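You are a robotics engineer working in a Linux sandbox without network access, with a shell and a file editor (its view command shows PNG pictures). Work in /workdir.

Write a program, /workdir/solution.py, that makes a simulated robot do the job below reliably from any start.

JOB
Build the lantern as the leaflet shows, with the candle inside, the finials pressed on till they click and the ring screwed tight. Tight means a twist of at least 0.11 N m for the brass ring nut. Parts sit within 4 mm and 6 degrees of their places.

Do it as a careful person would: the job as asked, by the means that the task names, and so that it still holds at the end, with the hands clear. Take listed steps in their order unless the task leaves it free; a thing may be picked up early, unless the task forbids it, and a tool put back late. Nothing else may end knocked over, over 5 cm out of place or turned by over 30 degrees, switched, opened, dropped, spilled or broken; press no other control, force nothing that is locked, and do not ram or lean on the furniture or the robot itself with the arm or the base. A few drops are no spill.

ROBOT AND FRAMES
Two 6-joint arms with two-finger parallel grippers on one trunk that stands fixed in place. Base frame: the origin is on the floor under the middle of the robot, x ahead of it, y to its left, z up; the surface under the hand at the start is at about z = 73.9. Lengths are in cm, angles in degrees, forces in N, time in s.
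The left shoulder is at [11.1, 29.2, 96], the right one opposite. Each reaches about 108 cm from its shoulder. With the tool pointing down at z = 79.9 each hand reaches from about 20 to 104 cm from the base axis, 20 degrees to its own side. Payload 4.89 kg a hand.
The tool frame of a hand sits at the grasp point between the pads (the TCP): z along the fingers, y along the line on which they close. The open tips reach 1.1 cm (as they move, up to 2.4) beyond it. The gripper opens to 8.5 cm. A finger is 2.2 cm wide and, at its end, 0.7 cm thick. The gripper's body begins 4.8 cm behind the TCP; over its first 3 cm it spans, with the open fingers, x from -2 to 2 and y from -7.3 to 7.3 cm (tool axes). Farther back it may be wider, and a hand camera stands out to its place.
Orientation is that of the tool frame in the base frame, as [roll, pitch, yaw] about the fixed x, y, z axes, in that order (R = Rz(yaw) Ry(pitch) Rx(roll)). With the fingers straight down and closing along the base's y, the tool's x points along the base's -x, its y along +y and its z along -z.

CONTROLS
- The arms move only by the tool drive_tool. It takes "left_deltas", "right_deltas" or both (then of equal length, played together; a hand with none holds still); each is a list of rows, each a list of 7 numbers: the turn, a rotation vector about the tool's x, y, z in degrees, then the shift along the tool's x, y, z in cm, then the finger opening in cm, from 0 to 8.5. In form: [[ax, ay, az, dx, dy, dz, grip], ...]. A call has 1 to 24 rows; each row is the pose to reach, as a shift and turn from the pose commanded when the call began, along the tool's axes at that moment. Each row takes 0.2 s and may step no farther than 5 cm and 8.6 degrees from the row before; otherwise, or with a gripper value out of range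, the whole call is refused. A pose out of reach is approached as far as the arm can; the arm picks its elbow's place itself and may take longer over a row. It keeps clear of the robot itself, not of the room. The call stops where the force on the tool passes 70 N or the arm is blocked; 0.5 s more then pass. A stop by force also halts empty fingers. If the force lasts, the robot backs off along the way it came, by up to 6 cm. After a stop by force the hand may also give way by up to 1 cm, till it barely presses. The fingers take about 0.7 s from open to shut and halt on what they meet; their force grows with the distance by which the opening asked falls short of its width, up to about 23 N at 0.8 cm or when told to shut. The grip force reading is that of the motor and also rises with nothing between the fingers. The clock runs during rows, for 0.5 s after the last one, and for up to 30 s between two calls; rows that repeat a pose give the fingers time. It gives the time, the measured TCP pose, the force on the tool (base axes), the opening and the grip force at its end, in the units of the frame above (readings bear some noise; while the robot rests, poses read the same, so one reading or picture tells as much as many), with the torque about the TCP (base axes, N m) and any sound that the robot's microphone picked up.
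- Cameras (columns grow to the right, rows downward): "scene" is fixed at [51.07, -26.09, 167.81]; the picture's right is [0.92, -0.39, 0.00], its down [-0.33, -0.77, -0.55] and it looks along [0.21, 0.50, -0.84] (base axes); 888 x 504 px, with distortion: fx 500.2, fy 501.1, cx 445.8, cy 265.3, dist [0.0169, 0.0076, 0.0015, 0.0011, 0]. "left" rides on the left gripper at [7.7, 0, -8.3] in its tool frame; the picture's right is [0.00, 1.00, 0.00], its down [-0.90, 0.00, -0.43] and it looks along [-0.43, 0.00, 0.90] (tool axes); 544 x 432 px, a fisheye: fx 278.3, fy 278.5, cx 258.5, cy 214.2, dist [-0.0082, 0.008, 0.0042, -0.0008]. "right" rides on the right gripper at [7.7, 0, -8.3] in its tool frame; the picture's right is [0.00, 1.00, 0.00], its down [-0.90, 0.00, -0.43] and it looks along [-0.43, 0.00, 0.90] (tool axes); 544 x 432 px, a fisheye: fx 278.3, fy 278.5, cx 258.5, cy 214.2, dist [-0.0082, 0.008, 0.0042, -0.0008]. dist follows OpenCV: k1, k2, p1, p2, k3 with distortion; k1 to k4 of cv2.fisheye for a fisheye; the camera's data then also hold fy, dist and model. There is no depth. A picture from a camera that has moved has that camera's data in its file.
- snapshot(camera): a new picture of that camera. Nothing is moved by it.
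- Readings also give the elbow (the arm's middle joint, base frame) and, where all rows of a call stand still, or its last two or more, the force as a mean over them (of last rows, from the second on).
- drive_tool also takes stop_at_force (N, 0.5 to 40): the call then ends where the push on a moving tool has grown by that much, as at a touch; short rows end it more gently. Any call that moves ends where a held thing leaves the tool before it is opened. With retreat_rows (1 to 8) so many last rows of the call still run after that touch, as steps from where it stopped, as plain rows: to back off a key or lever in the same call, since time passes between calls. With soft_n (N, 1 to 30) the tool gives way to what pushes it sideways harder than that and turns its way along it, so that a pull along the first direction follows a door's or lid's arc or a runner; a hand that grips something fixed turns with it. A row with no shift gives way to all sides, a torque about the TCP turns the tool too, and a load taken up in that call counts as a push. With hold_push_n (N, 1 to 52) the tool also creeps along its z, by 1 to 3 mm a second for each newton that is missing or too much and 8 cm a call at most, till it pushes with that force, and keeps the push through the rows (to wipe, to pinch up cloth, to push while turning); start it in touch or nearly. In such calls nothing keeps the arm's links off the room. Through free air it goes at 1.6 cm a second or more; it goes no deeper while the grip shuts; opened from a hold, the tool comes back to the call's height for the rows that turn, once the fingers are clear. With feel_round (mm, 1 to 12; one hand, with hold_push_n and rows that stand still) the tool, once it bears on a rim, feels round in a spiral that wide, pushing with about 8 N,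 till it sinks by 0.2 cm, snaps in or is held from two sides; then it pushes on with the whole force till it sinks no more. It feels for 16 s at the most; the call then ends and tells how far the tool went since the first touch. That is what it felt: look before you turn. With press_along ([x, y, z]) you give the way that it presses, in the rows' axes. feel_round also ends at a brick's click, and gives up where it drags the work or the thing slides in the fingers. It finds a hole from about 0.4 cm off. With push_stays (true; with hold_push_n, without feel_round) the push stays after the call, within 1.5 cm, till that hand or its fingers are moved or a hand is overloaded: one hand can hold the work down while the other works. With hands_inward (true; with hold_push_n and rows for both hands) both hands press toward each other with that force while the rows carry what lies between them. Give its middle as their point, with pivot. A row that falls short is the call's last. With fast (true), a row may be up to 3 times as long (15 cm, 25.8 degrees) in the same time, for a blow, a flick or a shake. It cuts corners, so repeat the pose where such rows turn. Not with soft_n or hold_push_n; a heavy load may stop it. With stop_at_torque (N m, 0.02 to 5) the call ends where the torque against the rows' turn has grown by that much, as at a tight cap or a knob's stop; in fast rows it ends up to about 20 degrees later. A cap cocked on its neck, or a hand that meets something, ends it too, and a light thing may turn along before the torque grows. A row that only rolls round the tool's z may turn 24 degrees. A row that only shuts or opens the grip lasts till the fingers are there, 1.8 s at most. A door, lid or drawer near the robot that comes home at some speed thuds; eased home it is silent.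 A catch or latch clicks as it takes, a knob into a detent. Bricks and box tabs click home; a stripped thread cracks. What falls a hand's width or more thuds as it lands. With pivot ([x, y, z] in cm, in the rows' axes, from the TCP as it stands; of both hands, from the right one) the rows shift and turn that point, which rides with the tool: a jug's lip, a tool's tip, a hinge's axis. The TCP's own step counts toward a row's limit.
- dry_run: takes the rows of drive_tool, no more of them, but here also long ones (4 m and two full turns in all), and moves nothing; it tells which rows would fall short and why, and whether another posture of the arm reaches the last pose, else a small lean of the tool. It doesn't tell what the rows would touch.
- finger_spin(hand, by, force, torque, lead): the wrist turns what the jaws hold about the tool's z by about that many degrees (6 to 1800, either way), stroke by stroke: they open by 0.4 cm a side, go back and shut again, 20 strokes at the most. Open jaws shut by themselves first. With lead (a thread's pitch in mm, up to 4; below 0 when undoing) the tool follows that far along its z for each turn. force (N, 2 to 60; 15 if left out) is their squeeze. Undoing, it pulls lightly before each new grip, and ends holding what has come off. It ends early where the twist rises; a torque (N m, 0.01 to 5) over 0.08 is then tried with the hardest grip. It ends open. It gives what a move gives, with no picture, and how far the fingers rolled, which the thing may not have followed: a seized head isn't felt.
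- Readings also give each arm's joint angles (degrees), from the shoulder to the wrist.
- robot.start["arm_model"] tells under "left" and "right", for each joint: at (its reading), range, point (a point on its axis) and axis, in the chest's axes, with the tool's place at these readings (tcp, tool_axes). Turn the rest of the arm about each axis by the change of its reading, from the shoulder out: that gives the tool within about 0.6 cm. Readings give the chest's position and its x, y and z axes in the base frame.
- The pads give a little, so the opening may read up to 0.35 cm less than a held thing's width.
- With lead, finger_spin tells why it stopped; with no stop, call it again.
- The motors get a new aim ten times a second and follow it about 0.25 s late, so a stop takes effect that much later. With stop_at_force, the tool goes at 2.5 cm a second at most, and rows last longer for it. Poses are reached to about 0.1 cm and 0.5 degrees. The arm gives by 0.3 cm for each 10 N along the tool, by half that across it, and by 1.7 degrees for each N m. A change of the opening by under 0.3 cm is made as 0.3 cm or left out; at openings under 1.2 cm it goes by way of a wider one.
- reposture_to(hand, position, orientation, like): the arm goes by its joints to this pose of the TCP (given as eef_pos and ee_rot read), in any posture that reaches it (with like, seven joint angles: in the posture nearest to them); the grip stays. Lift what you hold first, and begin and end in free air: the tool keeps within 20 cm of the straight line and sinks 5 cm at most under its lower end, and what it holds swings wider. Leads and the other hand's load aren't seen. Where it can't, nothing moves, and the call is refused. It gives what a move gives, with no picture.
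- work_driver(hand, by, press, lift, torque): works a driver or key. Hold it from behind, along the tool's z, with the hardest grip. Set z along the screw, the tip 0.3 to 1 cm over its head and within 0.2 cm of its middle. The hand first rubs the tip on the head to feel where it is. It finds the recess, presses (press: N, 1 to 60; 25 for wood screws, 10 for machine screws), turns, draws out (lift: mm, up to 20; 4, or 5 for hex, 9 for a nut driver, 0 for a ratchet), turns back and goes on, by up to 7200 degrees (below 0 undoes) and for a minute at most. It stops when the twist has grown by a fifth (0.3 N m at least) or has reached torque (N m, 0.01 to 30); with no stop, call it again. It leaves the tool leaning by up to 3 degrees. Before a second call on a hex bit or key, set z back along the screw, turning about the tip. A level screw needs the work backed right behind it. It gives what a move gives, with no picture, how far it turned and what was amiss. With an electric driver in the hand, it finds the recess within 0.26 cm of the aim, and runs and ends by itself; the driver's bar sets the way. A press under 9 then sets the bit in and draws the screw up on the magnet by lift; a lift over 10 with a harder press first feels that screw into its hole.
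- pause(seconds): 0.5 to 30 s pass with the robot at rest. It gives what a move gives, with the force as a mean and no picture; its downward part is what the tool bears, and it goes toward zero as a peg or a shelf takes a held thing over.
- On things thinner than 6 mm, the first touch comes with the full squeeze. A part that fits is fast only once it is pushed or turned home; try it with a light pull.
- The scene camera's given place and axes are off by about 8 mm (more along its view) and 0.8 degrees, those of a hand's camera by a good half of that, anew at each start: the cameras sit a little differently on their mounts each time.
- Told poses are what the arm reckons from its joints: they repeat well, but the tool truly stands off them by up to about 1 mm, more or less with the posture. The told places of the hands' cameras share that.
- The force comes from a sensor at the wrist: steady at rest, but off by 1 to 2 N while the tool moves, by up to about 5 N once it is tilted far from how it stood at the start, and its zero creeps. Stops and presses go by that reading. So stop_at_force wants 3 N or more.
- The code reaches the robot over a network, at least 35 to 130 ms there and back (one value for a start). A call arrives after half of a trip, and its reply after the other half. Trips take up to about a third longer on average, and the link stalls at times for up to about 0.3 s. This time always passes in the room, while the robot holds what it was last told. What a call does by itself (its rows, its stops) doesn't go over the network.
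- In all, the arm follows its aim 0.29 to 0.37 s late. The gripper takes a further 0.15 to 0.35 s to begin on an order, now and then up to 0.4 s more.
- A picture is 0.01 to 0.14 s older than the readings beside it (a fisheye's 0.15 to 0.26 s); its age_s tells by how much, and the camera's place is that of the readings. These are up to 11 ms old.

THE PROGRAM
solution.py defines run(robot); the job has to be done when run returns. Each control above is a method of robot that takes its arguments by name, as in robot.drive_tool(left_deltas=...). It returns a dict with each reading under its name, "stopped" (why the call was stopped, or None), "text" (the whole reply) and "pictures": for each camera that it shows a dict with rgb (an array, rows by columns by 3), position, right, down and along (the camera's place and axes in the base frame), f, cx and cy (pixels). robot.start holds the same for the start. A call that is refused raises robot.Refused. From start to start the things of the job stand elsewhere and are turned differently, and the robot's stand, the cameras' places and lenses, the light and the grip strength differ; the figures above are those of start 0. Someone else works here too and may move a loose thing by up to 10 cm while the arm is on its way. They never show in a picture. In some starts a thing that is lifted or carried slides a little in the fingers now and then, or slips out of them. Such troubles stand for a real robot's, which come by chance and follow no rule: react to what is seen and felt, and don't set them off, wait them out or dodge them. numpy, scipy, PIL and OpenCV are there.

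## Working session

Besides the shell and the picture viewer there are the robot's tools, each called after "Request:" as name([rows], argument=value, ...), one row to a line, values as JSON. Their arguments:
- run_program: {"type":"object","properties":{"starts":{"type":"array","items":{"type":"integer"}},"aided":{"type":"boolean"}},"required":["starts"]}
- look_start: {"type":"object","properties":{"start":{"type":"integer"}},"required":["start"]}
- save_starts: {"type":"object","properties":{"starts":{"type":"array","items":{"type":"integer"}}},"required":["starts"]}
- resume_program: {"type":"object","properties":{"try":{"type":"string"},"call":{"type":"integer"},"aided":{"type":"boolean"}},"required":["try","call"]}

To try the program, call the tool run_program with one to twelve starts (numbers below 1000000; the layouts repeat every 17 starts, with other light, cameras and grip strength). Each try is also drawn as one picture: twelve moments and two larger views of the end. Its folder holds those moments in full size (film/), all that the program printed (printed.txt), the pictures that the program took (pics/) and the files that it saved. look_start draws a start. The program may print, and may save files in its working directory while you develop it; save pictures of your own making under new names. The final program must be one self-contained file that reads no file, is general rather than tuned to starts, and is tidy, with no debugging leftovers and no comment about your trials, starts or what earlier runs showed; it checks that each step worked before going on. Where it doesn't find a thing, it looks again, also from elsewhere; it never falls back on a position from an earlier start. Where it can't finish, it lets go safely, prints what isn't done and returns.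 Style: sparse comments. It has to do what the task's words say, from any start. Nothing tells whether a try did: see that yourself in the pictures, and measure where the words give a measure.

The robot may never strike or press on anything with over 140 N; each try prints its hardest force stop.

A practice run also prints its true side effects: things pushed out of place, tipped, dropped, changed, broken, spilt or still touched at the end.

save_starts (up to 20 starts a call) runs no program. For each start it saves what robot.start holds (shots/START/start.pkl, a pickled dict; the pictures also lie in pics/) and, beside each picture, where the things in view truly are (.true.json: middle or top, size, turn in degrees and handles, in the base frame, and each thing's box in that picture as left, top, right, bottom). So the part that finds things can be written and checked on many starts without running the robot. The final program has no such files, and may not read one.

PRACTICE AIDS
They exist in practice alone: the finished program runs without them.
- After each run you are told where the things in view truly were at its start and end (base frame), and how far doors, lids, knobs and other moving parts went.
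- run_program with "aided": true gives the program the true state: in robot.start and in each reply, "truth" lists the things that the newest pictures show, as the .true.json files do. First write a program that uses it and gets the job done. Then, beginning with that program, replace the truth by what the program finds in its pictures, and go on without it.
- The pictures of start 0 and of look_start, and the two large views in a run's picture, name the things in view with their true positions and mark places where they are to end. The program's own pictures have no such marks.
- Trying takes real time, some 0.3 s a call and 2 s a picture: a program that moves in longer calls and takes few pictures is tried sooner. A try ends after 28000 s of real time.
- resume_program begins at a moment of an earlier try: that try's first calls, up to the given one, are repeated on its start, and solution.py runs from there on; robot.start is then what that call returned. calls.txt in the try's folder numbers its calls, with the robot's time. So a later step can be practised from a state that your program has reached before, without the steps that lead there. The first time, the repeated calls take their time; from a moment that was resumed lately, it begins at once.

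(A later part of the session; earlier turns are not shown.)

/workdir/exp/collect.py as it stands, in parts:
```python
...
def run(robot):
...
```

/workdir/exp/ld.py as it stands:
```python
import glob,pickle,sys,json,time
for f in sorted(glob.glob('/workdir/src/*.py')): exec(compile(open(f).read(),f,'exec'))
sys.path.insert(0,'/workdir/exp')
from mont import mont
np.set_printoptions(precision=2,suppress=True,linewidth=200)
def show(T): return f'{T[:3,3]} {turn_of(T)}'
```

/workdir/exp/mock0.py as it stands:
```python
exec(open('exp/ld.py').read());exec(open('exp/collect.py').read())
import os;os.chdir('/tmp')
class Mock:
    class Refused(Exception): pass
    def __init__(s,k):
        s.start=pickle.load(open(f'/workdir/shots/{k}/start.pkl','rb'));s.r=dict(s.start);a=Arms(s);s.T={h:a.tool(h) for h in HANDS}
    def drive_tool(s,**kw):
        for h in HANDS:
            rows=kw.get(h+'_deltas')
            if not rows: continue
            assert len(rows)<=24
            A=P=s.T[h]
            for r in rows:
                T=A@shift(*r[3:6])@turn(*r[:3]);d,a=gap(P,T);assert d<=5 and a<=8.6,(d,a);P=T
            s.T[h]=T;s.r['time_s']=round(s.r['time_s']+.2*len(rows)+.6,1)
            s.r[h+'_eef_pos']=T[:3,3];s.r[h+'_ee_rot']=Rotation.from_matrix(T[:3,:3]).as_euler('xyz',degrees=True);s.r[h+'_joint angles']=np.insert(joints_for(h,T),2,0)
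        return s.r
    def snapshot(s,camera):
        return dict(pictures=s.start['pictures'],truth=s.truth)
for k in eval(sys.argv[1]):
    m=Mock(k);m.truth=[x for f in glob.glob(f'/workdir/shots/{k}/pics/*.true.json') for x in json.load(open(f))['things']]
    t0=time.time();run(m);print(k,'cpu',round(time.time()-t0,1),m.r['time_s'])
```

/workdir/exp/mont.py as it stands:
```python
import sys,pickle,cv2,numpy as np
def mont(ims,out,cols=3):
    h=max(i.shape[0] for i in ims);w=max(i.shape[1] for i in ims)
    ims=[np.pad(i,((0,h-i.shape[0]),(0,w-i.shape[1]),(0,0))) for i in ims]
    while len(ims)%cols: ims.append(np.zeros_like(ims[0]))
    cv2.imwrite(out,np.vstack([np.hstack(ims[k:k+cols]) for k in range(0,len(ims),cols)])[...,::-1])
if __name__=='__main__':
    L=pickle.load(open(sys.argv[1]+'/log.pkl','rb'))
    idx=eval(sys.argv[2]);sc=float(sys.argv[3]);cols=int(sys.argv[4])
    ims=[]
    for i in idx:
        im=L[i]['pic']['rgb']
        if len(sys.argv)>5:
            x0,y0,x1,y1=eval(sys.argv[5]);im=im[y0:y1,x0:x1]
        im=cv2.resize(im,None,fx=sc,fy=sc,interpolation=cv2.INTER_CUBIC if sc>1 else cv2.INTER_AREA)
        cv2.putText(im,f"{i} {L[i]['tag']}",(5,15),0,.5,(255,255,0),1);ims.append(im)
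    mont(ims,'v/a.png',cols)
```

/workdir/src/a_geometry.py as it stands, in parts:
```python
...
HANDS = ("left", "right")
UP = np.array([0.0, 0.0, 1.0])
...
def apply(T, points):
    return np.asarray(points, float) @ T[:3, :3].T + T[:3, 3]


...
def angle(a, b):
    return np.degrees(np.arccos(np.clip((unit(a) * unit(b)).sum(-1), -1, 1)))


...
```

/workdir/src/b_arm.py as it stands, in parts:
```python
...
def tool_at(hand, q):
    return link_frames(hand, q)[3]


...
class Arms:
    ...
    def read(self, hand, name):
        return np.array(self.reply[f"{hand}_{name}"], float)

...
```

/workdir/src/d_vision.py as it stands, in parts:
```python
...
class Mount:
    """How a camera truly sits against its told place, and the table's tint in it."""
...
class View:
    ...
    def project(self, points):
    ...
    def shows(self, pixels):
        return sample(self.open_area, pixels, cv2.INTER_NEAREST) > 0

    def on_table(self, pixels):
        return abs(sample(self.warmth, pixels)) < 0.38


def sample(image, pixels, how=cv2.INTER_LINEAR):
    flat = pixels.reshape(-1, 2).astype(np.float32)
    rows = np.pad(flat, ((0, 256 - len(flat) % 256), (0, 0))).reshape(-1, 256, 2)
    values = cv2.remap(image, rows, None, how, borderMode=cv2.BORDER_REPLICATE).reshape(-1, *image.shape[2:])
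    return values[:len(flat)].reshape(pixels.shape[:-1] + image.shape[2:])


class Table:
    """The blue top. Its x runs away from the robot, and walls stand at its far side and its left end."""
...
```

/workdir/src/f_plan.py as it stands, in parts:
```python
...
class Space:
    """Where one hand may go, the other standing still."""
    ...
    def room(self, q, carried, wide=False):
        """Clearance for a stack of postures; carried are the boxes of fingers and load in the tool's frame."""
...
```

Request:
run_program(starts=[17,18,19,20,21,22,23,24,26,27,28,29], aided=true)

```text
start 17: the program ran to its end; ended at 68 s after 37 calls; force stops 0; side effects: none; picture: runs/017_start17/film.png
truly, at the start (base frame, cm): lantern base middle [85.6, 26.1, 75.1], turned -173.0 degrees; grooved post middle [81.6, 58.8, 81.6], turned -79.0 degrees; lantern panel middle [89.0, 12.5, 80.0], turned 15.0 degrees; grooved post middle [82.7, 53.3, 81.6], turned 101.0 degrees; lantern panel middle [90.1, 8.1, 80.0], turned 15.0 degrees; grooved post middle [83.7, 47.8, 81.6], turned 11.0 degrees; lantern panel middle [91.3, 3.6, 80.0], turned 15.0 degrees; grooved post middle [84.8, 42.3, 81.6], turned -169.0 degrees; lantern panel middle [92.4, -0.8, 80.0], turned 15.0 degrees; battery candle middle [70.1, 14.1, 76.7], turned -36.0 degrees; top frame middle [74.2, 1.7, 74.4], turned 113.0 degrees; lantern roof middle [79.9, -15.1, 77.0], turned -82.0 degrees; pointed finial middle [70.2, 38.0, 74.8], turned 72.0 degrees; pointed finial middle [63.5, 46.0, 74.8], turned -179.0 degrees; pointed finial middle [74.8, 42.6, 74.8], turned -132.0 degrees; pointed finial middle [68.6, 57.2, 74.8], turned 92.0 degrees
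truly, at the end (base frame, cm): lantern base middle [85.6, 26.1, 75.1], turned -173.0 degrees; grooved post middle [81.6, 58.8, 81.6], turned -79.0 degrees; lantern panel middle [89.0, 12.5, 80.0], turned 15.0 degrees; grooved post middle [82.7, 53.3, 81.6], turned 101.0 degrees; lantern panel middle [90.1, 8.1, 80.0], turned 15.0 degrees; grooved post middle [83.7, 47.8, 81.6], turned 11.0 degrees; lantern panel middle [91.3, 3.6, 80.0], turned 15.0 degrees; grooved post middle [84.8, 42.3, 81.6], turned -169.0 degrees; lantern panel middle [92.4, -0.8, 80.0], turned 15.0 degrees; battery candle middle [70.1, 14.1, 76.7], turned -36.0 degrees; top frame middle [74.2, 1.7, 74.4], turned 113.0 degrees; lantern roof middle [79.9, -15.1, 77.0], turned -82.0 degrees; pointed finial middle [70.2, 38.0, 74.8], turned 72.0 degrees; pointed finial middle [63.5, 46.0, 74.8], turned -179.0 degrees; pointed finial middle [74.8, 42.6, 74.8], turned -132.0 degrees; pointed finial middle [68.6, 57.2, 74.8], turned 92.0 degrees

start 18: the program ran to its end; ended at 29 s after 18 calls; force stops 0; side effects: none; picture: runs/017_start18/film.png
truly, at the start (base frame, cm): lantern base middle [77.6, -45.3, 74.6], turned -127.0 degrees; grooved post middle [99.1, -17.7, 81.1], turned -127.0 degrees; lantern panel middle [68.7, -53.7, 79.5], turned -36.0 degrees; grooved post middle [95.8, -22.2, 81.1], turned 53.0 degrees; lantern panel middle [66.0, -57.5, 79.5], turned -36.0 degrees; grooved post middle [92.4, -26.7, 81.1], turned -37.0 degrees; lantern panel middle [63.3, -61.2, 79.5], turned -36.0 degrees; grooved post middle [89.0, -31.1, 81.1], turned 143.0 degrees; lantern panel middle [60.6, -64.9, 79.5], turned -36.0 degrees; battery candle middle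 [99.3, -2.0, 76.2], turned 102.0 degrees; top frame middle [50.1, -49.0, 73.9], turned -53.0 degrees; lantern roof middle [42.9, -69.8, 76.4], turned 164.0 degrees; pointed finial middle [66.8, -39.5, 74.2], turned -133.0 degrees; pointed finial middle [88.5, -15.5, 74.2], turned 135.0 degrees; pointed finial middle [82.0, -27.1, 74.2], turned 96.0 degrees; pointed finial middle [92.3, -37.5, 74.2], turned -128.0 degrees
truly, at the end (base frame, cm): lantern base middle [77.6, -45.3, 74.6], turned -127.0 degrees; grooved post middle [99.1, -17.7, 81.1], turned -127.0 degrees; lantern panel middle [68.7, -53.7, 79.5], turned -36.0 degrees; grooved post middle [95.8, -22.2, 81.1], turned 53.0 degrees; lantern panel middle [66.0, -57.5, 79.5], turned -36.0 degrees; grooved post middle [92.4, -26.7, 81.1], turned -37.0 degrees; lantern panel middle [63.3, -61.2, 79.5], turned -36.0 degrees; grooved post middle [89.0, -31.1, 81.1], turned 143.0 degrees; lantern panel middle [60.6, -64.9, 79.5], turned -36.0 degrees; battery candle middle [99.3, -2.0, 76.2], turned 102.0 degrees; top frame middle [50.1, -49.0, 73.9], turned -53.0 degrees; lantern roof middle [42.9, -69.8, 76.4], turned 164.0 degrees; pointed finial middle [66.8, -39.5, 74.2], turned -133.0 degrees; pointed finial middle [88.5, -15.5, 74.2], turned 135.0 degrees; pointed finial middle [82.0, -27.1, 74.2], turned 96.0 degrees; pointed finial middle [92.3, -37.5, 74.2], turned -128.0 degrees

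start 19: the program ran to its end; ended at 26 s after 16 calls; force stops 0; side effects: none; picture: runs/017_start19/film.png
truly, at the start (base frame, cm): lantern base middle [79.9, -3.0, 74.7], turned 14.0 degrees; grooved post middle [82.4, 32.5, 81.2], turned -72.0 degrees; lantern panel middle [86.5, -29.4, 79.6], turned -26.0 degrees; grooved post middle [84.2, 27.2, 81.2], turned 108.0 degrees; lantern panel middle [84.5, -33.5, 79.6], turned -26.0 degrees; grooved post middle [85.9, 21.8, 81.2], turned 18.0 degrees; lantern panel middle [82.5, -37.7, 79.6], turned -26.0 degrees; grooved post middle [87.7, 16.5, 81.2], turned -162.0 degrees; lantern panel middle [80.5, -41.8, 79.6], turned -26.0 degrees; battery candle middle [59.0, -18.4, 76.4], turned 170.0 degrees; top frame middle [68.5, -25.0, 74.0], turned 168.0 degrees; lantern roof middle [61.6, -39.8, 76.6], turned 104.0 degrees; pointed finial middle [72.3, 11.5, 74.4], turned -97.0 degrees; pointed finial middle [60.6, -2.1, 74.4], turned 112.0 degrees; pointed finial middle [100.1, 34.9, 74.4], turned 148.0 degrees; pointed finial middle [90.8, 8.0, 74.4], turned -3.0 degrees
truly, at the end (base frame, cm): lantern base middle [79.9, -3.0, 74.7], turned 14.0 degrees; grooved post middle [82.4, 32.5, 81.2], turned -72.0 degrees; lantern panel middle [86.5, -29.4, 79.6], turned -26.0 degrees; grooved post middle [84.2, 27.2, 81.2], turned 108.0 degrees; lantern panel middle [84.5, -33.5, 79.6], turned -26.0 degrees; grooved post middle [85.9, 21.8, 81.2], turned 18.0 degrees; lantern panel middle [82.5, -37.7, 79.6], turned -26.0 degrees; grooved post middle [87.7, 16.5, 81.2], turned -162.0 degrees; lantern panel middle [80.5, -41.8, 79.6], turned -26.0 degrees; battery candle middle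 [59.0, -18.4, 76.4], turned 170.0 degrees; top frame middle [68.5, -25.0, 74.0], turned 168.0 degrees; lantern roof middle [61.6, -39.8, 76.6], turned 104.0 degrees; pointed finial middle [72.3, 11.5, 74.4], turned -97.0 degrees; pointed finial middle [60.6, -2.1, 74.4], turned 112.0 degrees; pointed finial middle [100.1, 34.9, 74.4], turned 148.0 degrees; pointed finial middle [90.8, 8.0, 74.4], turned -3.0 degrees

start 20: the program ran to its end; ended at 68 s after 36 calls; force stops 0; side effects: none; picture: runs/017_start20/film.png
truly, at the start (base frame, cm): lantern base middle [88.0, 6.3, 74.8], turned 83.0 degrees; grooved post middle [89.2, 48.1, 81.3], turned -97.0 degrees; lantern panel middle [92.1, -12.5, 79.7], turned -3.0 degrees; grooved post middle [88.5, 42.6, 81.3], turned 83.0 degrees; lantern panel middle [91.9, -17.1, 79.7], turned -3.0 degrees; grooved post middle [87.9, 37.0, 81.3], turned -7.0 degrees; lantern panel middle [91.7, -21.7, 79.7], turned -3.0 degrees; grooved post middle [87.2, 31.5, 81.3], turned 173.0 degrees; lantern panel middle [91.5, -26.3, 79.7], turned -3.0 degrees; battery candle middle [74.0, 19.6, 76.5], turned 51.0 degrees; top frame middle [74.8, -14.6, 74.1], turned -158.0 degrees; lantern roof middle [75.6, -36.0, 76.7], turned -92.0 degrees; pointed finial middle [78.9, 35.7, 74.5], turned -48.0 degrees; pointed finial middle [74.3, 39.0, 74.5], turned -111.0 degrees; pointed finial middle [97.4, 49.7, 74.5], turned 89.0 degrees; pointed finial middle [84.8, 23.0, 74.5], turned 137.0 degrees
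truly, at the end (base frame, cm): lantern base middle [88.0, 6.3, 74.8], turned 83.0 degrees; grooved post middle [89.2, 48.1, 81.3], turned -97.0 degrees; lantern panel middle [92.1, -12.5, 79.7], turned -3.0 degrees; grooved post middle [88.5, 42.6, 81.3], turned 83.0 degrees; lantern panel middle [91.9, -17.1, 79.7], turned -3.0 degrees; grooved post middle [87.9, 37.0, 81.3], turned -7.0 degrees; lantern panel middle [91.7, -21.7, 79.7], turned -3.0 degrees; grooved post middle [87.2, 31.5, 81.3], turned 173.0 degrees; lantern panel middle [91.5, -26.3, 79.7], turned -3.0 degrees; battery candle middle [74.0, 19.6, 76.5], turned 51.0 degrees; top frame middle [74.8, -14.6, 74.1], turned -158.0 degrees; lantern roof middle [75.6, -36.0, 76.7], turned -92.0 degrees; pointed finial middle [78.9, 35.7, 74.5], turned -48.0 degrees; pointed finial middle [74.3, 39.0, 74.5], turned -111.0 degrees; pointed finial middle [97.4, 49.7, 74.5], turned 89.0 degrees; pointed finial middle [84.8, 23.0, 74.5], turned 137.0 degrees

start 21: the program ran to its end; ended at 73 s after 38 calls; force stops 0; side effects: none; picture: runs/017_start21/film.png
truly, at the start (base frame, cm): lantern base middle [80.1, 9.6, 74.9], turned -135.0 degrees; grooved post middle [90.0, 41.6, 81.4], turned -101.0 degrees; lantern panel middle [86.1, -12.6, 79.8], turned -1.0 degrees; grooved post middle [89.0, 36.1, 81.4], turned 79.0 degrees; lantern panel middle [86.1, -17.2, 79.8], turned -1.0 degrees; grooved post middle [87.9, 30.6, 81.4], turned -11.0 degrees; lantern panel middle [86.0, -21.8, 79.8], turned -1.0 degrees; grooved post middle [86.9, 25.1, 81.4], turned 169.0 degrees; lantern panel middle [86.0, -26.4, 79.8], turned -1.0 degrees; battery candle middle [98.8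, 33.7, 76.5], turned 133.0 degrees; top frame middle [71.3, -8.8, 74.2], turned 176.0 degrees; lantern roof middle [69.1, -28.4, 76.7], turned 71.0 degrees; pointed finial middle [74.0, 50.4, 74.5], turned 119.0 degrees; pointed finial middle [67.2, 54.3, 74.5], turned -82.0 degrees; pointed finial middle [77.4, 39.4, 74.5], turned 39.0 degrees; pointed finial middle [72.2, 26.8, 74.5], turned 137.0 degrees
truly, at the end (base frame, cm): lantern base middle [80.1, 9.6, 74.9], turned -135.0 degrees; grooved post middle [90.0, 41.6, 81.4], turned -101.0 degrees; lantern panel middle [86.1, -12.6, 79.8], turned -1.0 degrees; grooved post middle [89.0, 36.1, 81.4], turned 79.0 degrees; lantern panel middle [86.1, -17.2, 79.8], turned -1.0 degrees; grooved post middle [87.9, 30.6, 81.4], turned -11.0 degrees; lantern panel middle [86.0, -21.8, 79.8], turned -1.0 degrees; grooved post middle [86.9, 25.1, 81.4], turned 169.0 degrees; lantern panel middle [86.0, -26.4, 79.8], turned -1.0 degrees; battery candle middle [98.8, 33.7, 76.5], turned 133.0 degrees; top frame middle [71.3, -8.8, 74.2], turned 176.0 degrees; lantern roof middle [69.1, -28.4, 76.7], turned 71.0 degrees; pointed finial middle [74.0, 50.4, 74.5], turned 119.0 degrees; pointed finial middle [67.2, 54.3, 74.5], turned -82.0 degrees; pointed finial middle [77.4, 39.4, 74.5], turned 39.0 degrees; pointed finial middle [72.2, 26.8, 74.5], turned 137.0 degrees

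start 22: the program ran to its end; ended at 71 s after 36 calls; force stops 0; side effects: none; picture: runs/017_start22/film.png
truly, at the start (base frame, cm): lantern base middle [90.3, 11.9, 75.5], turned -91.0 degrees; grooved post middle [94.6, 47.5, 82.0], turned -107.0 degrees; lantern panel middle [93.4, -11.4, 80.4], turned 6.0 degrees; grooved post middle [93.0, 42.2, 82.0], turned 73.0 degrees; lantern panel middle [93.8, -16.0, 80.4], turned 6.0 degrees; grooved post middle [91.4, 36.8, 82.0], turned -17.0 degrees; lantern panel middle [94.3, -20.5, 80.4], turned 6.0 degrees; grooved post middle [89.8, 31.4, 82.0], turned 163.0 degrees; lantern panel middle [94.7, -25.1, 80.4], turned 6.0 degrees; battery candle middle [86.3, 0.0, 77.1], turned 166.0 degrees; top frame middle [72.5, 2.2, 74.8], turned 21.0 degrees; lantern roof middle [80.6, -21.6, 77.3], turned 13.0 degrees; pointed finial middle [72.2, 14.9, 75.1], turned 148.0 degrees; pointed finial middle [75.3, 44.1, 75.1], turned 22.0 degrees; pointed finial middle [83.6, 40.7, 75.1], turned 25.0 degrees; pointed finial middle [81.5, 22.6, 75.1], turned 137.0 degrees
truly, at the end (base frame, cm): lantern base middle [90.3, 11.9, 75.5], turned -91.0 degrees; grooved post middle [94.6, 47.5, 82.0], turned -107.0 degrees; lantern panel middle [93.4, -11.4, 80.4], turned 6.0 degrees; grooved post middle [93.0, 42.2, 82.0], turned 73.0 degrees; lantern panel middle [93.8, -16.0, 80.4], turned 6.0 degrees; grooved post middle [91.4, 36.8, 82.0], turned -17.0 degrees; lantern panel middle [94.3, -20.5, 80.4], turned 6.0 degrees; grooved post middle [89.8, 31.4, 82.0], turned 163.0 degrees; lantern panel middle [94.7, -25.1, 80.4], turned 6.0 degrees; battery candle middle [86.3, 0.0, 77.1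], turned 166.0 degrees; top frame middle [72.5, 2.2, 74.8], turned 21.0 degrees; lantern roof middle [80.6, -21.6, 77.3], turned 13.0 degrees; pointed finial middle [72.2, 14.9, 75.1], turned 148.0 degrees; pointed finial middle [75.3, 44.1, 75.1], turned 22.0 degrees; pointed finial middle [83.6, 40.7, 75.1], turned 25.0 degrees; pointed finial middle [81.5, 22.6, 75.1], turned 137.0 degrees

start 23: the program ran to its end; ended at 71 s after 37 calls; force stops 0; side effects: none; picture: runs/017_start23/film.png
truly, at the start (base frame, cm): lantern base middle [82.4, 22.1, 76.1], turned -85.0 degrees; grooved post middle [83.3, 52.3, 82.6], turned -74.0 degrees; lantern panel middle [90.9, -6.3, 81.0], turned 9.0 degrees; grooved post middle [84.9, 46.9, 82.6], turned 106.0 degrees; lantern panel middle [91.6, -10.8, 81.0], turned 9.0 degrees; grooved post middle [86.4, 41.5, 82.6], turned 16.0 degrees; lantern panel middle [92.2, -15.4, 81.0], turned 9.0 degrees; grooved post middle [88.0, 36.2, 82.6], turned -164.0 degrees; lantern panel middle [92.9, -19.9, 81.0], turned 9.0 degrees; battery candle middle [72.4, 37.8, 77.7], turned 177.0 degrees; top frame middle [83.6, 3.7, 75.4], turned 10.0 degrees; lantern roof middle [91.9, -29.8, 78.0], turned -58.0 degrees; pointed finial middle [90.7, 61.4, 75.8], turned -119.0 degrees; pointed finial middle [64.7, 55.7, 75.8], turned -170.0 degrees; pointed finial middle [72.6, 31.9, 75.8], turned -169.0 degrees; pointed finial middle [74.2, 4.4, 75.8], turned -16.0 degrees
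truly, at the end (base frame, cm): lantern base middle [82.4, 22.1, 76.1], turned -85.0 degrees; grooved post middle [83.3, 52.3, 82.6], turned -74.0 degrees; lantern panel middle [90.9, -6.3, 81.0], turned 9.0 degrees; grooved post middle [84.9, 46.9, 82.6], turned 106.0 degrees; lantern panel middle [91.6, -10.8, 81.0], turned 9.0 degrees; grooved post middle [86.4, 41.5, 82.6], turned 16.0 degrees; lantern panel middle [92.2, -15.4, 81.0], turned 9.0 degrees; grooved post middle [88.0, 36.2, 82.6], turned -164.0 degrees; lantern panel middle [92.9, -19.9, 81.0], turned 9.0 degrees; battery candle middle [72.4, 37.8, 77.7], turned 177.0 degrees; top frame middle [83.6, 3.7, 75.4], turned 10.0 degrees; lantern roof middle [91.9, -29.8, 78.0], turned -58.0 degrees; pointed finial middle [90.7, 61.4, 75.8], turned -119.0 degrees; pointed finial middle [64.7, 55.7, 75.8], turned -170.0 degrees; pointed finial middle [72.6, 31.9, 75.8], turned -169.0 degrees; pointed finial middle [74.2, 4.4, 75.8], turned -16.0 degrees

start 24: the program ran to its end; ended at 69 s after 37 calls; force stops 0; side effects: none; picture: runs/017_start24/film.png
truly, at the start (base frame, cm): lantern base middle [87.7, 10.1, 75.8], turned -82.0 degrees; grooved post middle [90.5, 42.7, 82.3], turned -91.0 degrees; lantern panel middle [87.2, -14.3, 80.7], turned -15.0 degrees; grooved post middle [90.4, 37.1, 82.3], turned 89.0 degrees; lantern panel middle [86.0, -18.7, 80.7], turned -15.0 degrees; grooved post middle [90.3, 31.5, 82.3], turned -1.0 degrees; lantern panel middle [84.8, -23.2, 80.7], turned -15.0 degrees; grooved post middle [90.1, 25.9, 82.3], turned 179.0 degrees; lantern panel middle [83.7, -27.6, 80.7], turned -15.0 degrees; battery candle middle [74.0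, 18.7, 77.5], turned -162.0 degrees; top frame middle [69.0, -12.9, 75.1], turned -24.0 degrees; lantern roof middle [73.4, -28.9, 77.7], turned 160.0 degrees; pointed finial middle [89.7, 52.0, 75.5], turned 117.0 degrees; pointed finial middle [105.6, 32.6, 75.5], turned -29.0 degrees; pointed finial middle [83.0, 32.1, 75.5], turned 130.0 degrees; pointed finial middle [67.3, 8.2, 75.5], turned 77.0 degrees
truly, at the end (base frame, cm): lantern base middle [87.7, 10.1, 75.8], turned -82.0 degrees; grooved post middle [90.5, 42.7, 82.3], turned -91.0 degrees; lantern panel middle [87.2, -14.3, 80.7], turned -15.0 degrees; grooved post middle [90.4, 37.1, 82.3], turned 89.0 degrees; lantern panel middle [86.0, -18.7, 80.7], turned -15.0 degrees; grooved post middle [90.3, 31.5, 82.3], turned -1.0 degrees; lantern panel middle [84.8, -23.2, 80.7], turned -15.0 degrees; grooved post middle [90.1, 25.9, 82.3], turned 179.0 degrees; lantern panel middle [83.7, -27.6, 80.7], turned -15.0 degrees; battery candle middle [74.0, 18.7, 77.5], turned -162.0 degrees; top frame middle [69.0, -12.9, 75.1], turned -24.0 degrees; lantern roof middle [73.4, -28.9, 77.7], turned 160.0 degrees; pointed finial middle [89.7, 52.0, 75.5], turned 117.0 degrees; pointed finial middle [105.6, 32.6, 75.5], turned -29.0 degrees; pointed finial middle [83.0, 32.1, 75.5], turned 130.0 degrees; pointed finial middle [67.3, 8.2, 75.5], turned 77.0 degrees

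start 26: the program ran to its end; ended at 72 s after 37 calls; force stops 0; side effects: none; picture: runs/017_start26/film.png
truly, at the start (base frame, cm): lantern base middle [87.1, 0.4, 74.3], turned -96.0 degrees; grooved post middle [96.8, 31.8, 80.8], turned -107.0 degrees; lantern panel middle [88.8, -16.3, 79.2], turned -12.0 degrees; grooved post middle [95.2, 26.4, 80.8], turned 73.0 degrees; lantern panel middle [87.9, -20.8, 79.2], turned -12.0 degrees; grooved post middle [93.5, 21.1, 80.8], turned -17.0 degrees; lantern panel middle [86.9, -25.3, 79.2], turned -12.0 degrees; grooved post middle [91.9, 15.7, 80.8], turned 163.0 degrees; lantern panel middle [86.0, -29.8, 79.2], turned -12.0 degrees; battery candle middle [66.9, 9.5, 75.9], turned -1.0 degrees; top frame middle [67.2, -6.0, 73.6], turned 104.0 degrees; lantern roof middle [68.2, -25.6, 76.2], turned 128.0 degrees; pointed finial middle [81.1, 34.8, 74.0], turned 168.0 degrees; pointed finial middle [88.7, 45.8, 74.0], turned -93.0 degrees; pointed finial middle [91.6, 39.9, 74.0], turned -132.0 degrees; pointed finial middle [77.1, 10.4, 74.0], turned 110.0 degrees
truly, at the end (base frame, cm): lantern base middle [87.1, 0.4, 74.3], turned -96.0 degrees; grooved post middle [96.8, 31.8, 80.8], turned -107.0 degrees; lantern panel middle [88.8, -16.3, 79.2], turned -12.0 degrees; grooved post middle [95.2, 26.4, 80.8], turned 73.0 degrees; lantern panel middle [87.9, -20.8, 79.2], turned -12.0 degrees; grooved post middle [93.5, 21.1, 80.8], turned -17.0 degrees; lantern panel middle [86.9, -25.3, 79.2], turned -12.0 degrees; grooved post middle [91.9, 15.7, 80.8], turned 163.0 degrees; lantern panel middle [86.0, -29.8, 79.2], turned -12.0 degrees; battery candle middle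 [66.9, 9.5, 75.9], turned -1.0 degrees; top frame middle [67.2, -6.0, 73.6], turned 104.0 degrees; lantern roof middle [68.2, -25.6, 76.2], turned 128.0 degrees; pointed finial middle [81.1, 34.8, 74.0], turned 168.0 degrees; pointed finial middle [88.7, 45.8, 74.0], turned -93.0 degrees; pointed finial middle [91.6, 39.9, 74.0], turned -132.0 degrees; pointed finial middle [77.1, 10.4, 74.0], turned 110.0 degrees

start 27: the program ran to its end; ended at 74 s after 37 calls; force stops 0; side effects: none; picture: runs/017_start27/film.png
truly, at the start (base frame, cm): lantern base middle [85.6, 7.9, 74.7], turned 98.0 degrees; grooved post middle [86.7, 42.6, 81.2], turned -76.0 degrees; lantern panel middle [91.0, -7.3, 79.6], turned 33.0 degrees; grooved post middle [88.1, 37.2, 81.2], turned 104.0 degrees; lantern panel middle [93.6, -11.1, 79.6], turned 33.0 degrees; grooved post middle [89.5, 31.8, 81.2], turned 14.0 degrees; lantern panel middle [96.1, -15.0, 79.6], turned 33.0 degrees; grooved post middle [90.9, 26.4, 81.2], turned -166.0 degrees; lantern panel middle [98.6, -18.9, 79.6], turned 33.0 degrees; battery candle middle [64.4, 13.3, 76.3], turned 151.0 degrees; top frame middle [69.6, -12.7, 74.0], turned 175.0 degrees; lantern roof middle [67.9, -33.4, 76.6], turned 25.0 degrees; pointed finial middle [66.5, 25.8, 74.4], turned 24.0 degrees; pointed finial middle [79.9, 19.4, 74.4], turned 99.0 degrees; pointed finial middle [72.1, -0.7, 74.4], turned 177.0 degrees; pointed finial middle [67.0, -0.2, 74.4], turned 96.0 degrees
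truly, at the end (base frame, cm): lantern base middle [85.6, 7.9, 74.7], turned 98.0 degrees; grooved post middle [86.7, 42.6, 81.2], turned -76.0 degrees; lantern panel middle [91.0, -7.3, 79.6], turned 33.0 degrees; grooved post middle [88.1, 37.2, 81.2], turned 104.0 degrees; lantern panel middle [93.6, -11.1, 79.6], turned 33.0 degrees; grooved post middle [89.5, 31.8, 81.2], turned 14.0 degrees; lantern panel middle [96.1, -15.0, 79.6], turned 33.0 degrees; grooved post middle [90.9, 26.4, 81.2], turned -166.0 degrees; lantern panel middle [98.6, -18.9, 79.6], turned 33.0 degrees; battery candle middle [64.4, 13.3, 76.3], turned 151.0 degrees; top frame middle [69.6, -12.7, 74.0], turned 175.0 degrees; lantern roof middle [67.9, -33.4, 76.6], turned 25.0 degrees; pointed finial middle [66.5, 25.8, 74.4], turned 24.0 degrees; pointed finial middle [79.9, 19.4, 74.4], turned 99.0 degrees; pointed finial middle [72.1, -0.7, 74.4], turned 177.0 degrees; pointed finial middle [67.0, -0.2, 74.4], turned 96.0 degrees

start 28: the program ran to its end; ended at 64 s after 36 calls; force stops 0; side effects: none; picture: runs/017_start28/film.png
truly, at the start (base frame, cm): lantern base middle [72.2, 22.9, 74.9], turned -95.0 degrees; grooved post middle [77.3, 60.2, 81.4], turned -60.0 degrees; lantern panel middle [90.6, 6.1, 79.8], turned 13.0 degrees; grooved post middle [80.1, 55.4, 81.4], turned 120.0 degrees; lantern panel middle [91.7, 1.6, 79.8], turned 13.0 degrees; grooved post middle [82.8, 50.5, 81.4], turned 30.0 degrees; lantern panel middle [92.7, -2.9, 79.8], turned 13.0 degrees; grooved post middle [85.6, 45.6, 81.4], turned -150.0 degrees; lantern panel middle [93.8, -7.3, 79.8], turned 13.0 degrees; battery candle middle [60.5, 38.7,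 76.5], turned -147.0 degrees; top frame middle [74.9, 0.6, 74.2], turned -159.0 degrees; lantern roof middle [83.0, -17.5, 76.8], turned 40.0 degrees; pointed finial middle [73.9, 71.5, 74.5], turned 171.0 degrees; pointed finial middle [68.4, 44.5, 74.5], turned 132.0 degrees; pointed finial middle [85.0, 28.8, 74.5], turned 99.0 degrees; pointed finial middle [69.6, 34.4, 74.5], turned -75.0 degrees
truly, at the end (base frame, cm): lantern base middle [72.2, 22.9, 74.9], turned -95.0 degrees; grooved post middle [77.3, 60.2, 81.4], turned -60.0 degrees; lantern panel middle [90.6, 6.1, 79.8], turned 13.0 degrees; grooved post middle [80.1, 55.4, 81.4], turned 120.0 degrees; lantern panel middle [91.7, 1.6, 79.8], turned 13.0 degrees; grooved post middle [82.8, 50.5, 81.4], turned 30.0 degrees; lantern panel middle [92.7, -2.9, 79.8], turned 13.0 degrees; grooved post middle [85.6, 45.6, 81.4], turned -150.0 degrees; lantern panel middle [93.8, -7.3, 79.8], turned 13.0 degrees; battery candle middle [60.5, 38.7, 76.5], turned -147.0 degrees; top frame middle [74.9, 0.6, 74.2], turned -159.0 degrees; lantern roof middle [83.0, -17.5, 76.8], turned 40.0 degrees; pointed finial middle [73.9, 71.5, 74.5], turned 171.0 degrees; pointed finial middle [68.4, 44.5, 74.5], turned 132.0 degrees; pointed finial middle [85.0, 28.8, 74.5], turned 99.0 degrees; pointed finial middle [69.6, 34.4, 74.5], turned -75.0 degrees

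start 29: the program ran to its end; ended at 73 s after 38 calls; force stops 0; side effects: none; picture: runs/017_start29/film.png
truly, at the start (base frame, cm): lantern base middle [86.0, 19.3, 75.6], turned -85.0 degrees; grooved post middle [88.8, 55.5, 82.1], turned -88.0 degrees; lantern panel middle [86.1, 3.6, 80.5], turned 27.0 degrees; grooved post middle [89.0, 49.9, 82.1], turned 92.0 degrees; lantern panel middle [88.2, -0.5, 80.5], turned 27.0 degrees; grooved post middle [89.1, 44.3, 82.1], turned 2.0 degrees; lantern panel middle [90.3, -4.6, 80.5], turned 27.0 degrees; grooved post middle [89.3, 38.8, 82.1], turned -178.0 degrees; lantern panel middle [92.4, -8.7, 80.5], turned 27.0 degrees; battery candle middle [92.4, 31.5, 77.2], turned 144.0 degrees; top frame middle [72.4, -4.7, 74.9], turned 125.0 degrees; lantern roof middle [70.7, 10.1, 77.5], turned -71.0 degrees; pointed finial middle [72.0, 41.5, 75.3], turned 118.0 degrees; pointed finial middle [83.1, 38.6, 75.3], turned 37.0 degrees; pointed finial middle [66.0, 38.5, 75.3], turned 118.0 degrees; pointed finial middle [70.1, 19.1, 75.3], turned 112.0 degrees
truly, at the end (base frame, cm): lantern base middle [86.0, 19.3, 75.6], turned -85.0 degrees; grooved post middle [88.8, 55.5, 82.1], turned -88.0 degrees; lantern panel middle [86.1, 3.6, 80.5], turned 27.0 degrees; grooved post middle [89.0, 49.9, 82.1], turned 92.0 degrees; lantern panel middle [88.2, -0.5, 80.5], turned 27.0 degrees; grooved post middle [89.1, 44.3, 82.1], turned 2.0 degrees; lantern panel middle [90.3, -4.6, 80.5], turned 27.0 degrees; grooved post middle [89.3, 38.8, 82.1], turned -178.0 degrees; lantern panel middle [92.4, -8.7, 80.5], turned 27.0 degrees; battery candle middle [92.4, 31.5, 77.2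], turned 144.0 degrees; top frame middle [72.4, -4.7, 74.9], turned 125.0 degrees; lantern roof middle [70.7, 10.1, 77.5], turned -71.0 degrees; pointed finial middle [72.0, 41.5, 75.3], turned 118.0 degrees; pointed finial middle [83.1, 38.6, 75.3], turned 37.0 degrees; pointed finial middle [66.0, 38.5, 75.3], turned 118.0 degrees; pointed finial middle [70.1, 19.1, 75.3], turned 112.0 degrees
```

```bash
cd /workdir; grep -hE 'FAIL|no view|Error' runs/017*/printed.txt; grep -v '^ *$' runs/017_start18/printed.txt | cut -c1-150
```

```text
FAILED the right arm did not get there: out of reach
FAILED no free way for the right arm
survey right [ 40. -66.  74.] [-35.   2. 103.  99. 104. -34.] 9.0 4.8 [0.04 0.29]
survey right [ 58. -80.  74.] [-48.  21.  78.  99.  90.  12.] 9.0 7.8 [0.1  0.37]
survey right [ 73. -59.  74.] [-38.  15.  92. 112.  76.  83.] 9.0 10.8 [0.09 0.09]
survey right [ 56. -45.  74.] [-35.   2. 102.  95.  78. 144.] 17.0 13.8 [0.1  0.17]
survey right [ 72. -24.  74.] [-23.   5. 111. 121.  60. 128.] 23.0 16.2 [0.1  0.48]
survey right [ 89. -38.  74.] [-11.  15. 106. 151.  84. 110.] 27.0 18.8 [0.06 0.35]
survey right [105. -17.  74.] [  8.  41.  64. 135.  94.  67.] 35.0 21.8 [0.1  0.46]
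survey right [87. -4. 74.] [ 15.  40.  54. 109.  86. -15.] 24.0 25.5 [0.11 0.3 ]
FAILED the right arm did not get there: out of reach
```

```bash
cd /workdir && tail -3 runs/017_start18/calls.txt; cat > exp/mock1.py <<'E'
import sys;arg=sys.argv[1];sys.argv[1]='[]'
exec(open('exp/mock0.py').read())
L=pickle.load(open(f'/workdir/runs/{arg}/log.pkl','rb'))
m=Mock(0);m.start['pictures']={e['hand']:e['pic'] for e in L[:3]}
for h in HANDS:
    q=L[0]['q'][h];T=m.T[h]=tool_at(h,q)
    for r in(m.r,m.start): r[h+'_eef_pos']=T[:3,3];r[h+'_ee_rot']=Rotation.from_matrix(T[:3,:3]).as_euler('xyz',degrees=True);r[h+'_joint angles']=np.insert(q,2,0)
m.truth=[t for e in L for t in e.get('truth') or []]
old=Space.route
def route(s,a,b,c):
    print('  route',a.round(),b.round(),s.room(np.array([a,b]),c,True));r=old(s,a,b,c);print('   ',[x.round() for x in r[1:-1]]);return r
Space.route=route
run(m)
E
python3 exp/mock1.py 017_start18 | grep -v '^ *$' | sed -n 24,32p;python3 exp/mock1.py 017_start19 | grep -v '^ *$' | tail -5
```

```text
16 25.5 s drive_tool
17 25.6 s snapshot
18 29.4 s drive_tool
  route [  8.  41.  64. 135.  94.  67.] [ 15.  40.  54. 109.  86. -15.] [3. 3.]
    []
survey right [87. -4. 74.] [ 15.  40.  54. 109.  86. -15.] 24.0 23.6 [0. 0.]
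  route [ 15.  40.  54. 109.  86. -15.] [ 27.  29. 146. 179. 150. -95.] [3.   0.92]
    [array([ 27.,  -3., 141., 143., 150., -95.])]
calib right [ 50. -49.  76.] [ 27.  29. 146. 179. 150. -95.] 51.0 28.8 [0. 0.]
  route [ 27.  29. 146. 179. 150. -95.] [ -37.   17.   97.   86.   79. -160.] [0.92 0.85]
    [array([ 27., -12., 135., 128., 150., -95.]), array([ -37.,   15.,   94.,   81.,   79., -160.])]
calib right [ 50. -49.  76.] [ -37.   17.   97.   86.   79. -160.] 39.0 35.2 [0. 0.]
  route [ -3.  31.  76.  99.  77. -64.] [  16.   23.   95.  121.  105. -104.] [0.74 0.36]
    []
calib right [ 68. -25.  76.] [  16.   23.   95.  121.  105. -104.] 6.0 24.2 [0. 0.]
  route [  16.   23.   95.  121.  105. -104.] [  12.   48.  147.  254.  101. -144.] [0.36 0.11]
FAILED no free way for the right arm
```

```bash
cd /workdir && sed -i 's/JOINT_HIGH = .*/JOINT_HIGH = np.array([100, 108, 124, 255, 163, 171])/' src/b_arm.py && cat >> exp/ld.py <<'E'
def load(run):
    L=pickle.load(open(f'/workdir/runs/{run}/log.pkl','rb'));mt={h:Mount() for h in HANDS}
    V=[]
    for e in L:
        if e['hand'] in HANDS: v=View(e['pic'],mt[e['hand']],e['T'],e['grip']);v.tag=e['tag'];v.hand=e['hand'];V.append(v)
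    TR={(t['name'],round(t['centre'][0]),round(t['centre'][1])):t for e in L for t in e.get('truth') or []}
    return V,mt,list(TR.values())
def truez(TR): return np.mean([t['centre'][2]-t['size'][2]/2 for t in TR if t['name'] in('lantern base','top frame')])
E
cat > exp/t6.py <<'E'
exec(open('exp/ld.py').read())
ims=[]
for s in (18,21,24,29):
    V,mt,TR=load(f'017_start{s}');t=Table(V,74.);x,y=t.half
    g=np.dstack([*np.mgrid[x:-x:-.2,y:-y:-.2]]);P=apply(t.pose,np.dstack([g,g[...,:1]*0+.8]))
    n=b=c=0
    for v in V:
        px=v.project(P);w=v.shows(px)*(angle(v.eye-P,UP)<55);o=v.on_table(px);n=n+w;b=b+w*o;c=c+sample(v.balanced,px)*w[...,None]
    ims+=[(255*np.clip(c/np.maximum(n,1)[...,None]*[.6,.75,1],0,1)**.45).astype(np.uint8),np.dstack([255*(b==0)*(n>0),255*(1-b/np.maximum(n,1))*(n>0),np.minimum(n*20,255)]).astype(np.uint8)]
    print(s,t.half*2,truez(TR),{h:mt[h].tint for h in mt})
mont(ims,'v/a.png',2)
E
python3 exp/t6.py
```

```text
18 [ 59.19 108.97] 73.4 {'left': array([0.68, 0.81, 1.  ], dtype=float32), 'right': array([0.58, 0.78, 1.  ], dtype=float32)}
21 [ 59.9  109.74] 73.7 {'left': array([0.56, 0.77, 1.  ], dtype=float32), 'right': array([0.51, 0.74, 1.  ], dtype=float32)}
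24 [ 61.18 111.47] 74.6 {'left': array([0.61, 0.8 , 1.  ], dtype=float32), 'right': array([0.6 , 0.78, 1.  ], dtype=float32)}
29 [ 60.31 110.05] 74.4 {'left': array([0.6 , 0.79, 1.  ], dtype=float32), 'right': array([0.68, 0.85, 1.  ], dtype=float32)}
```

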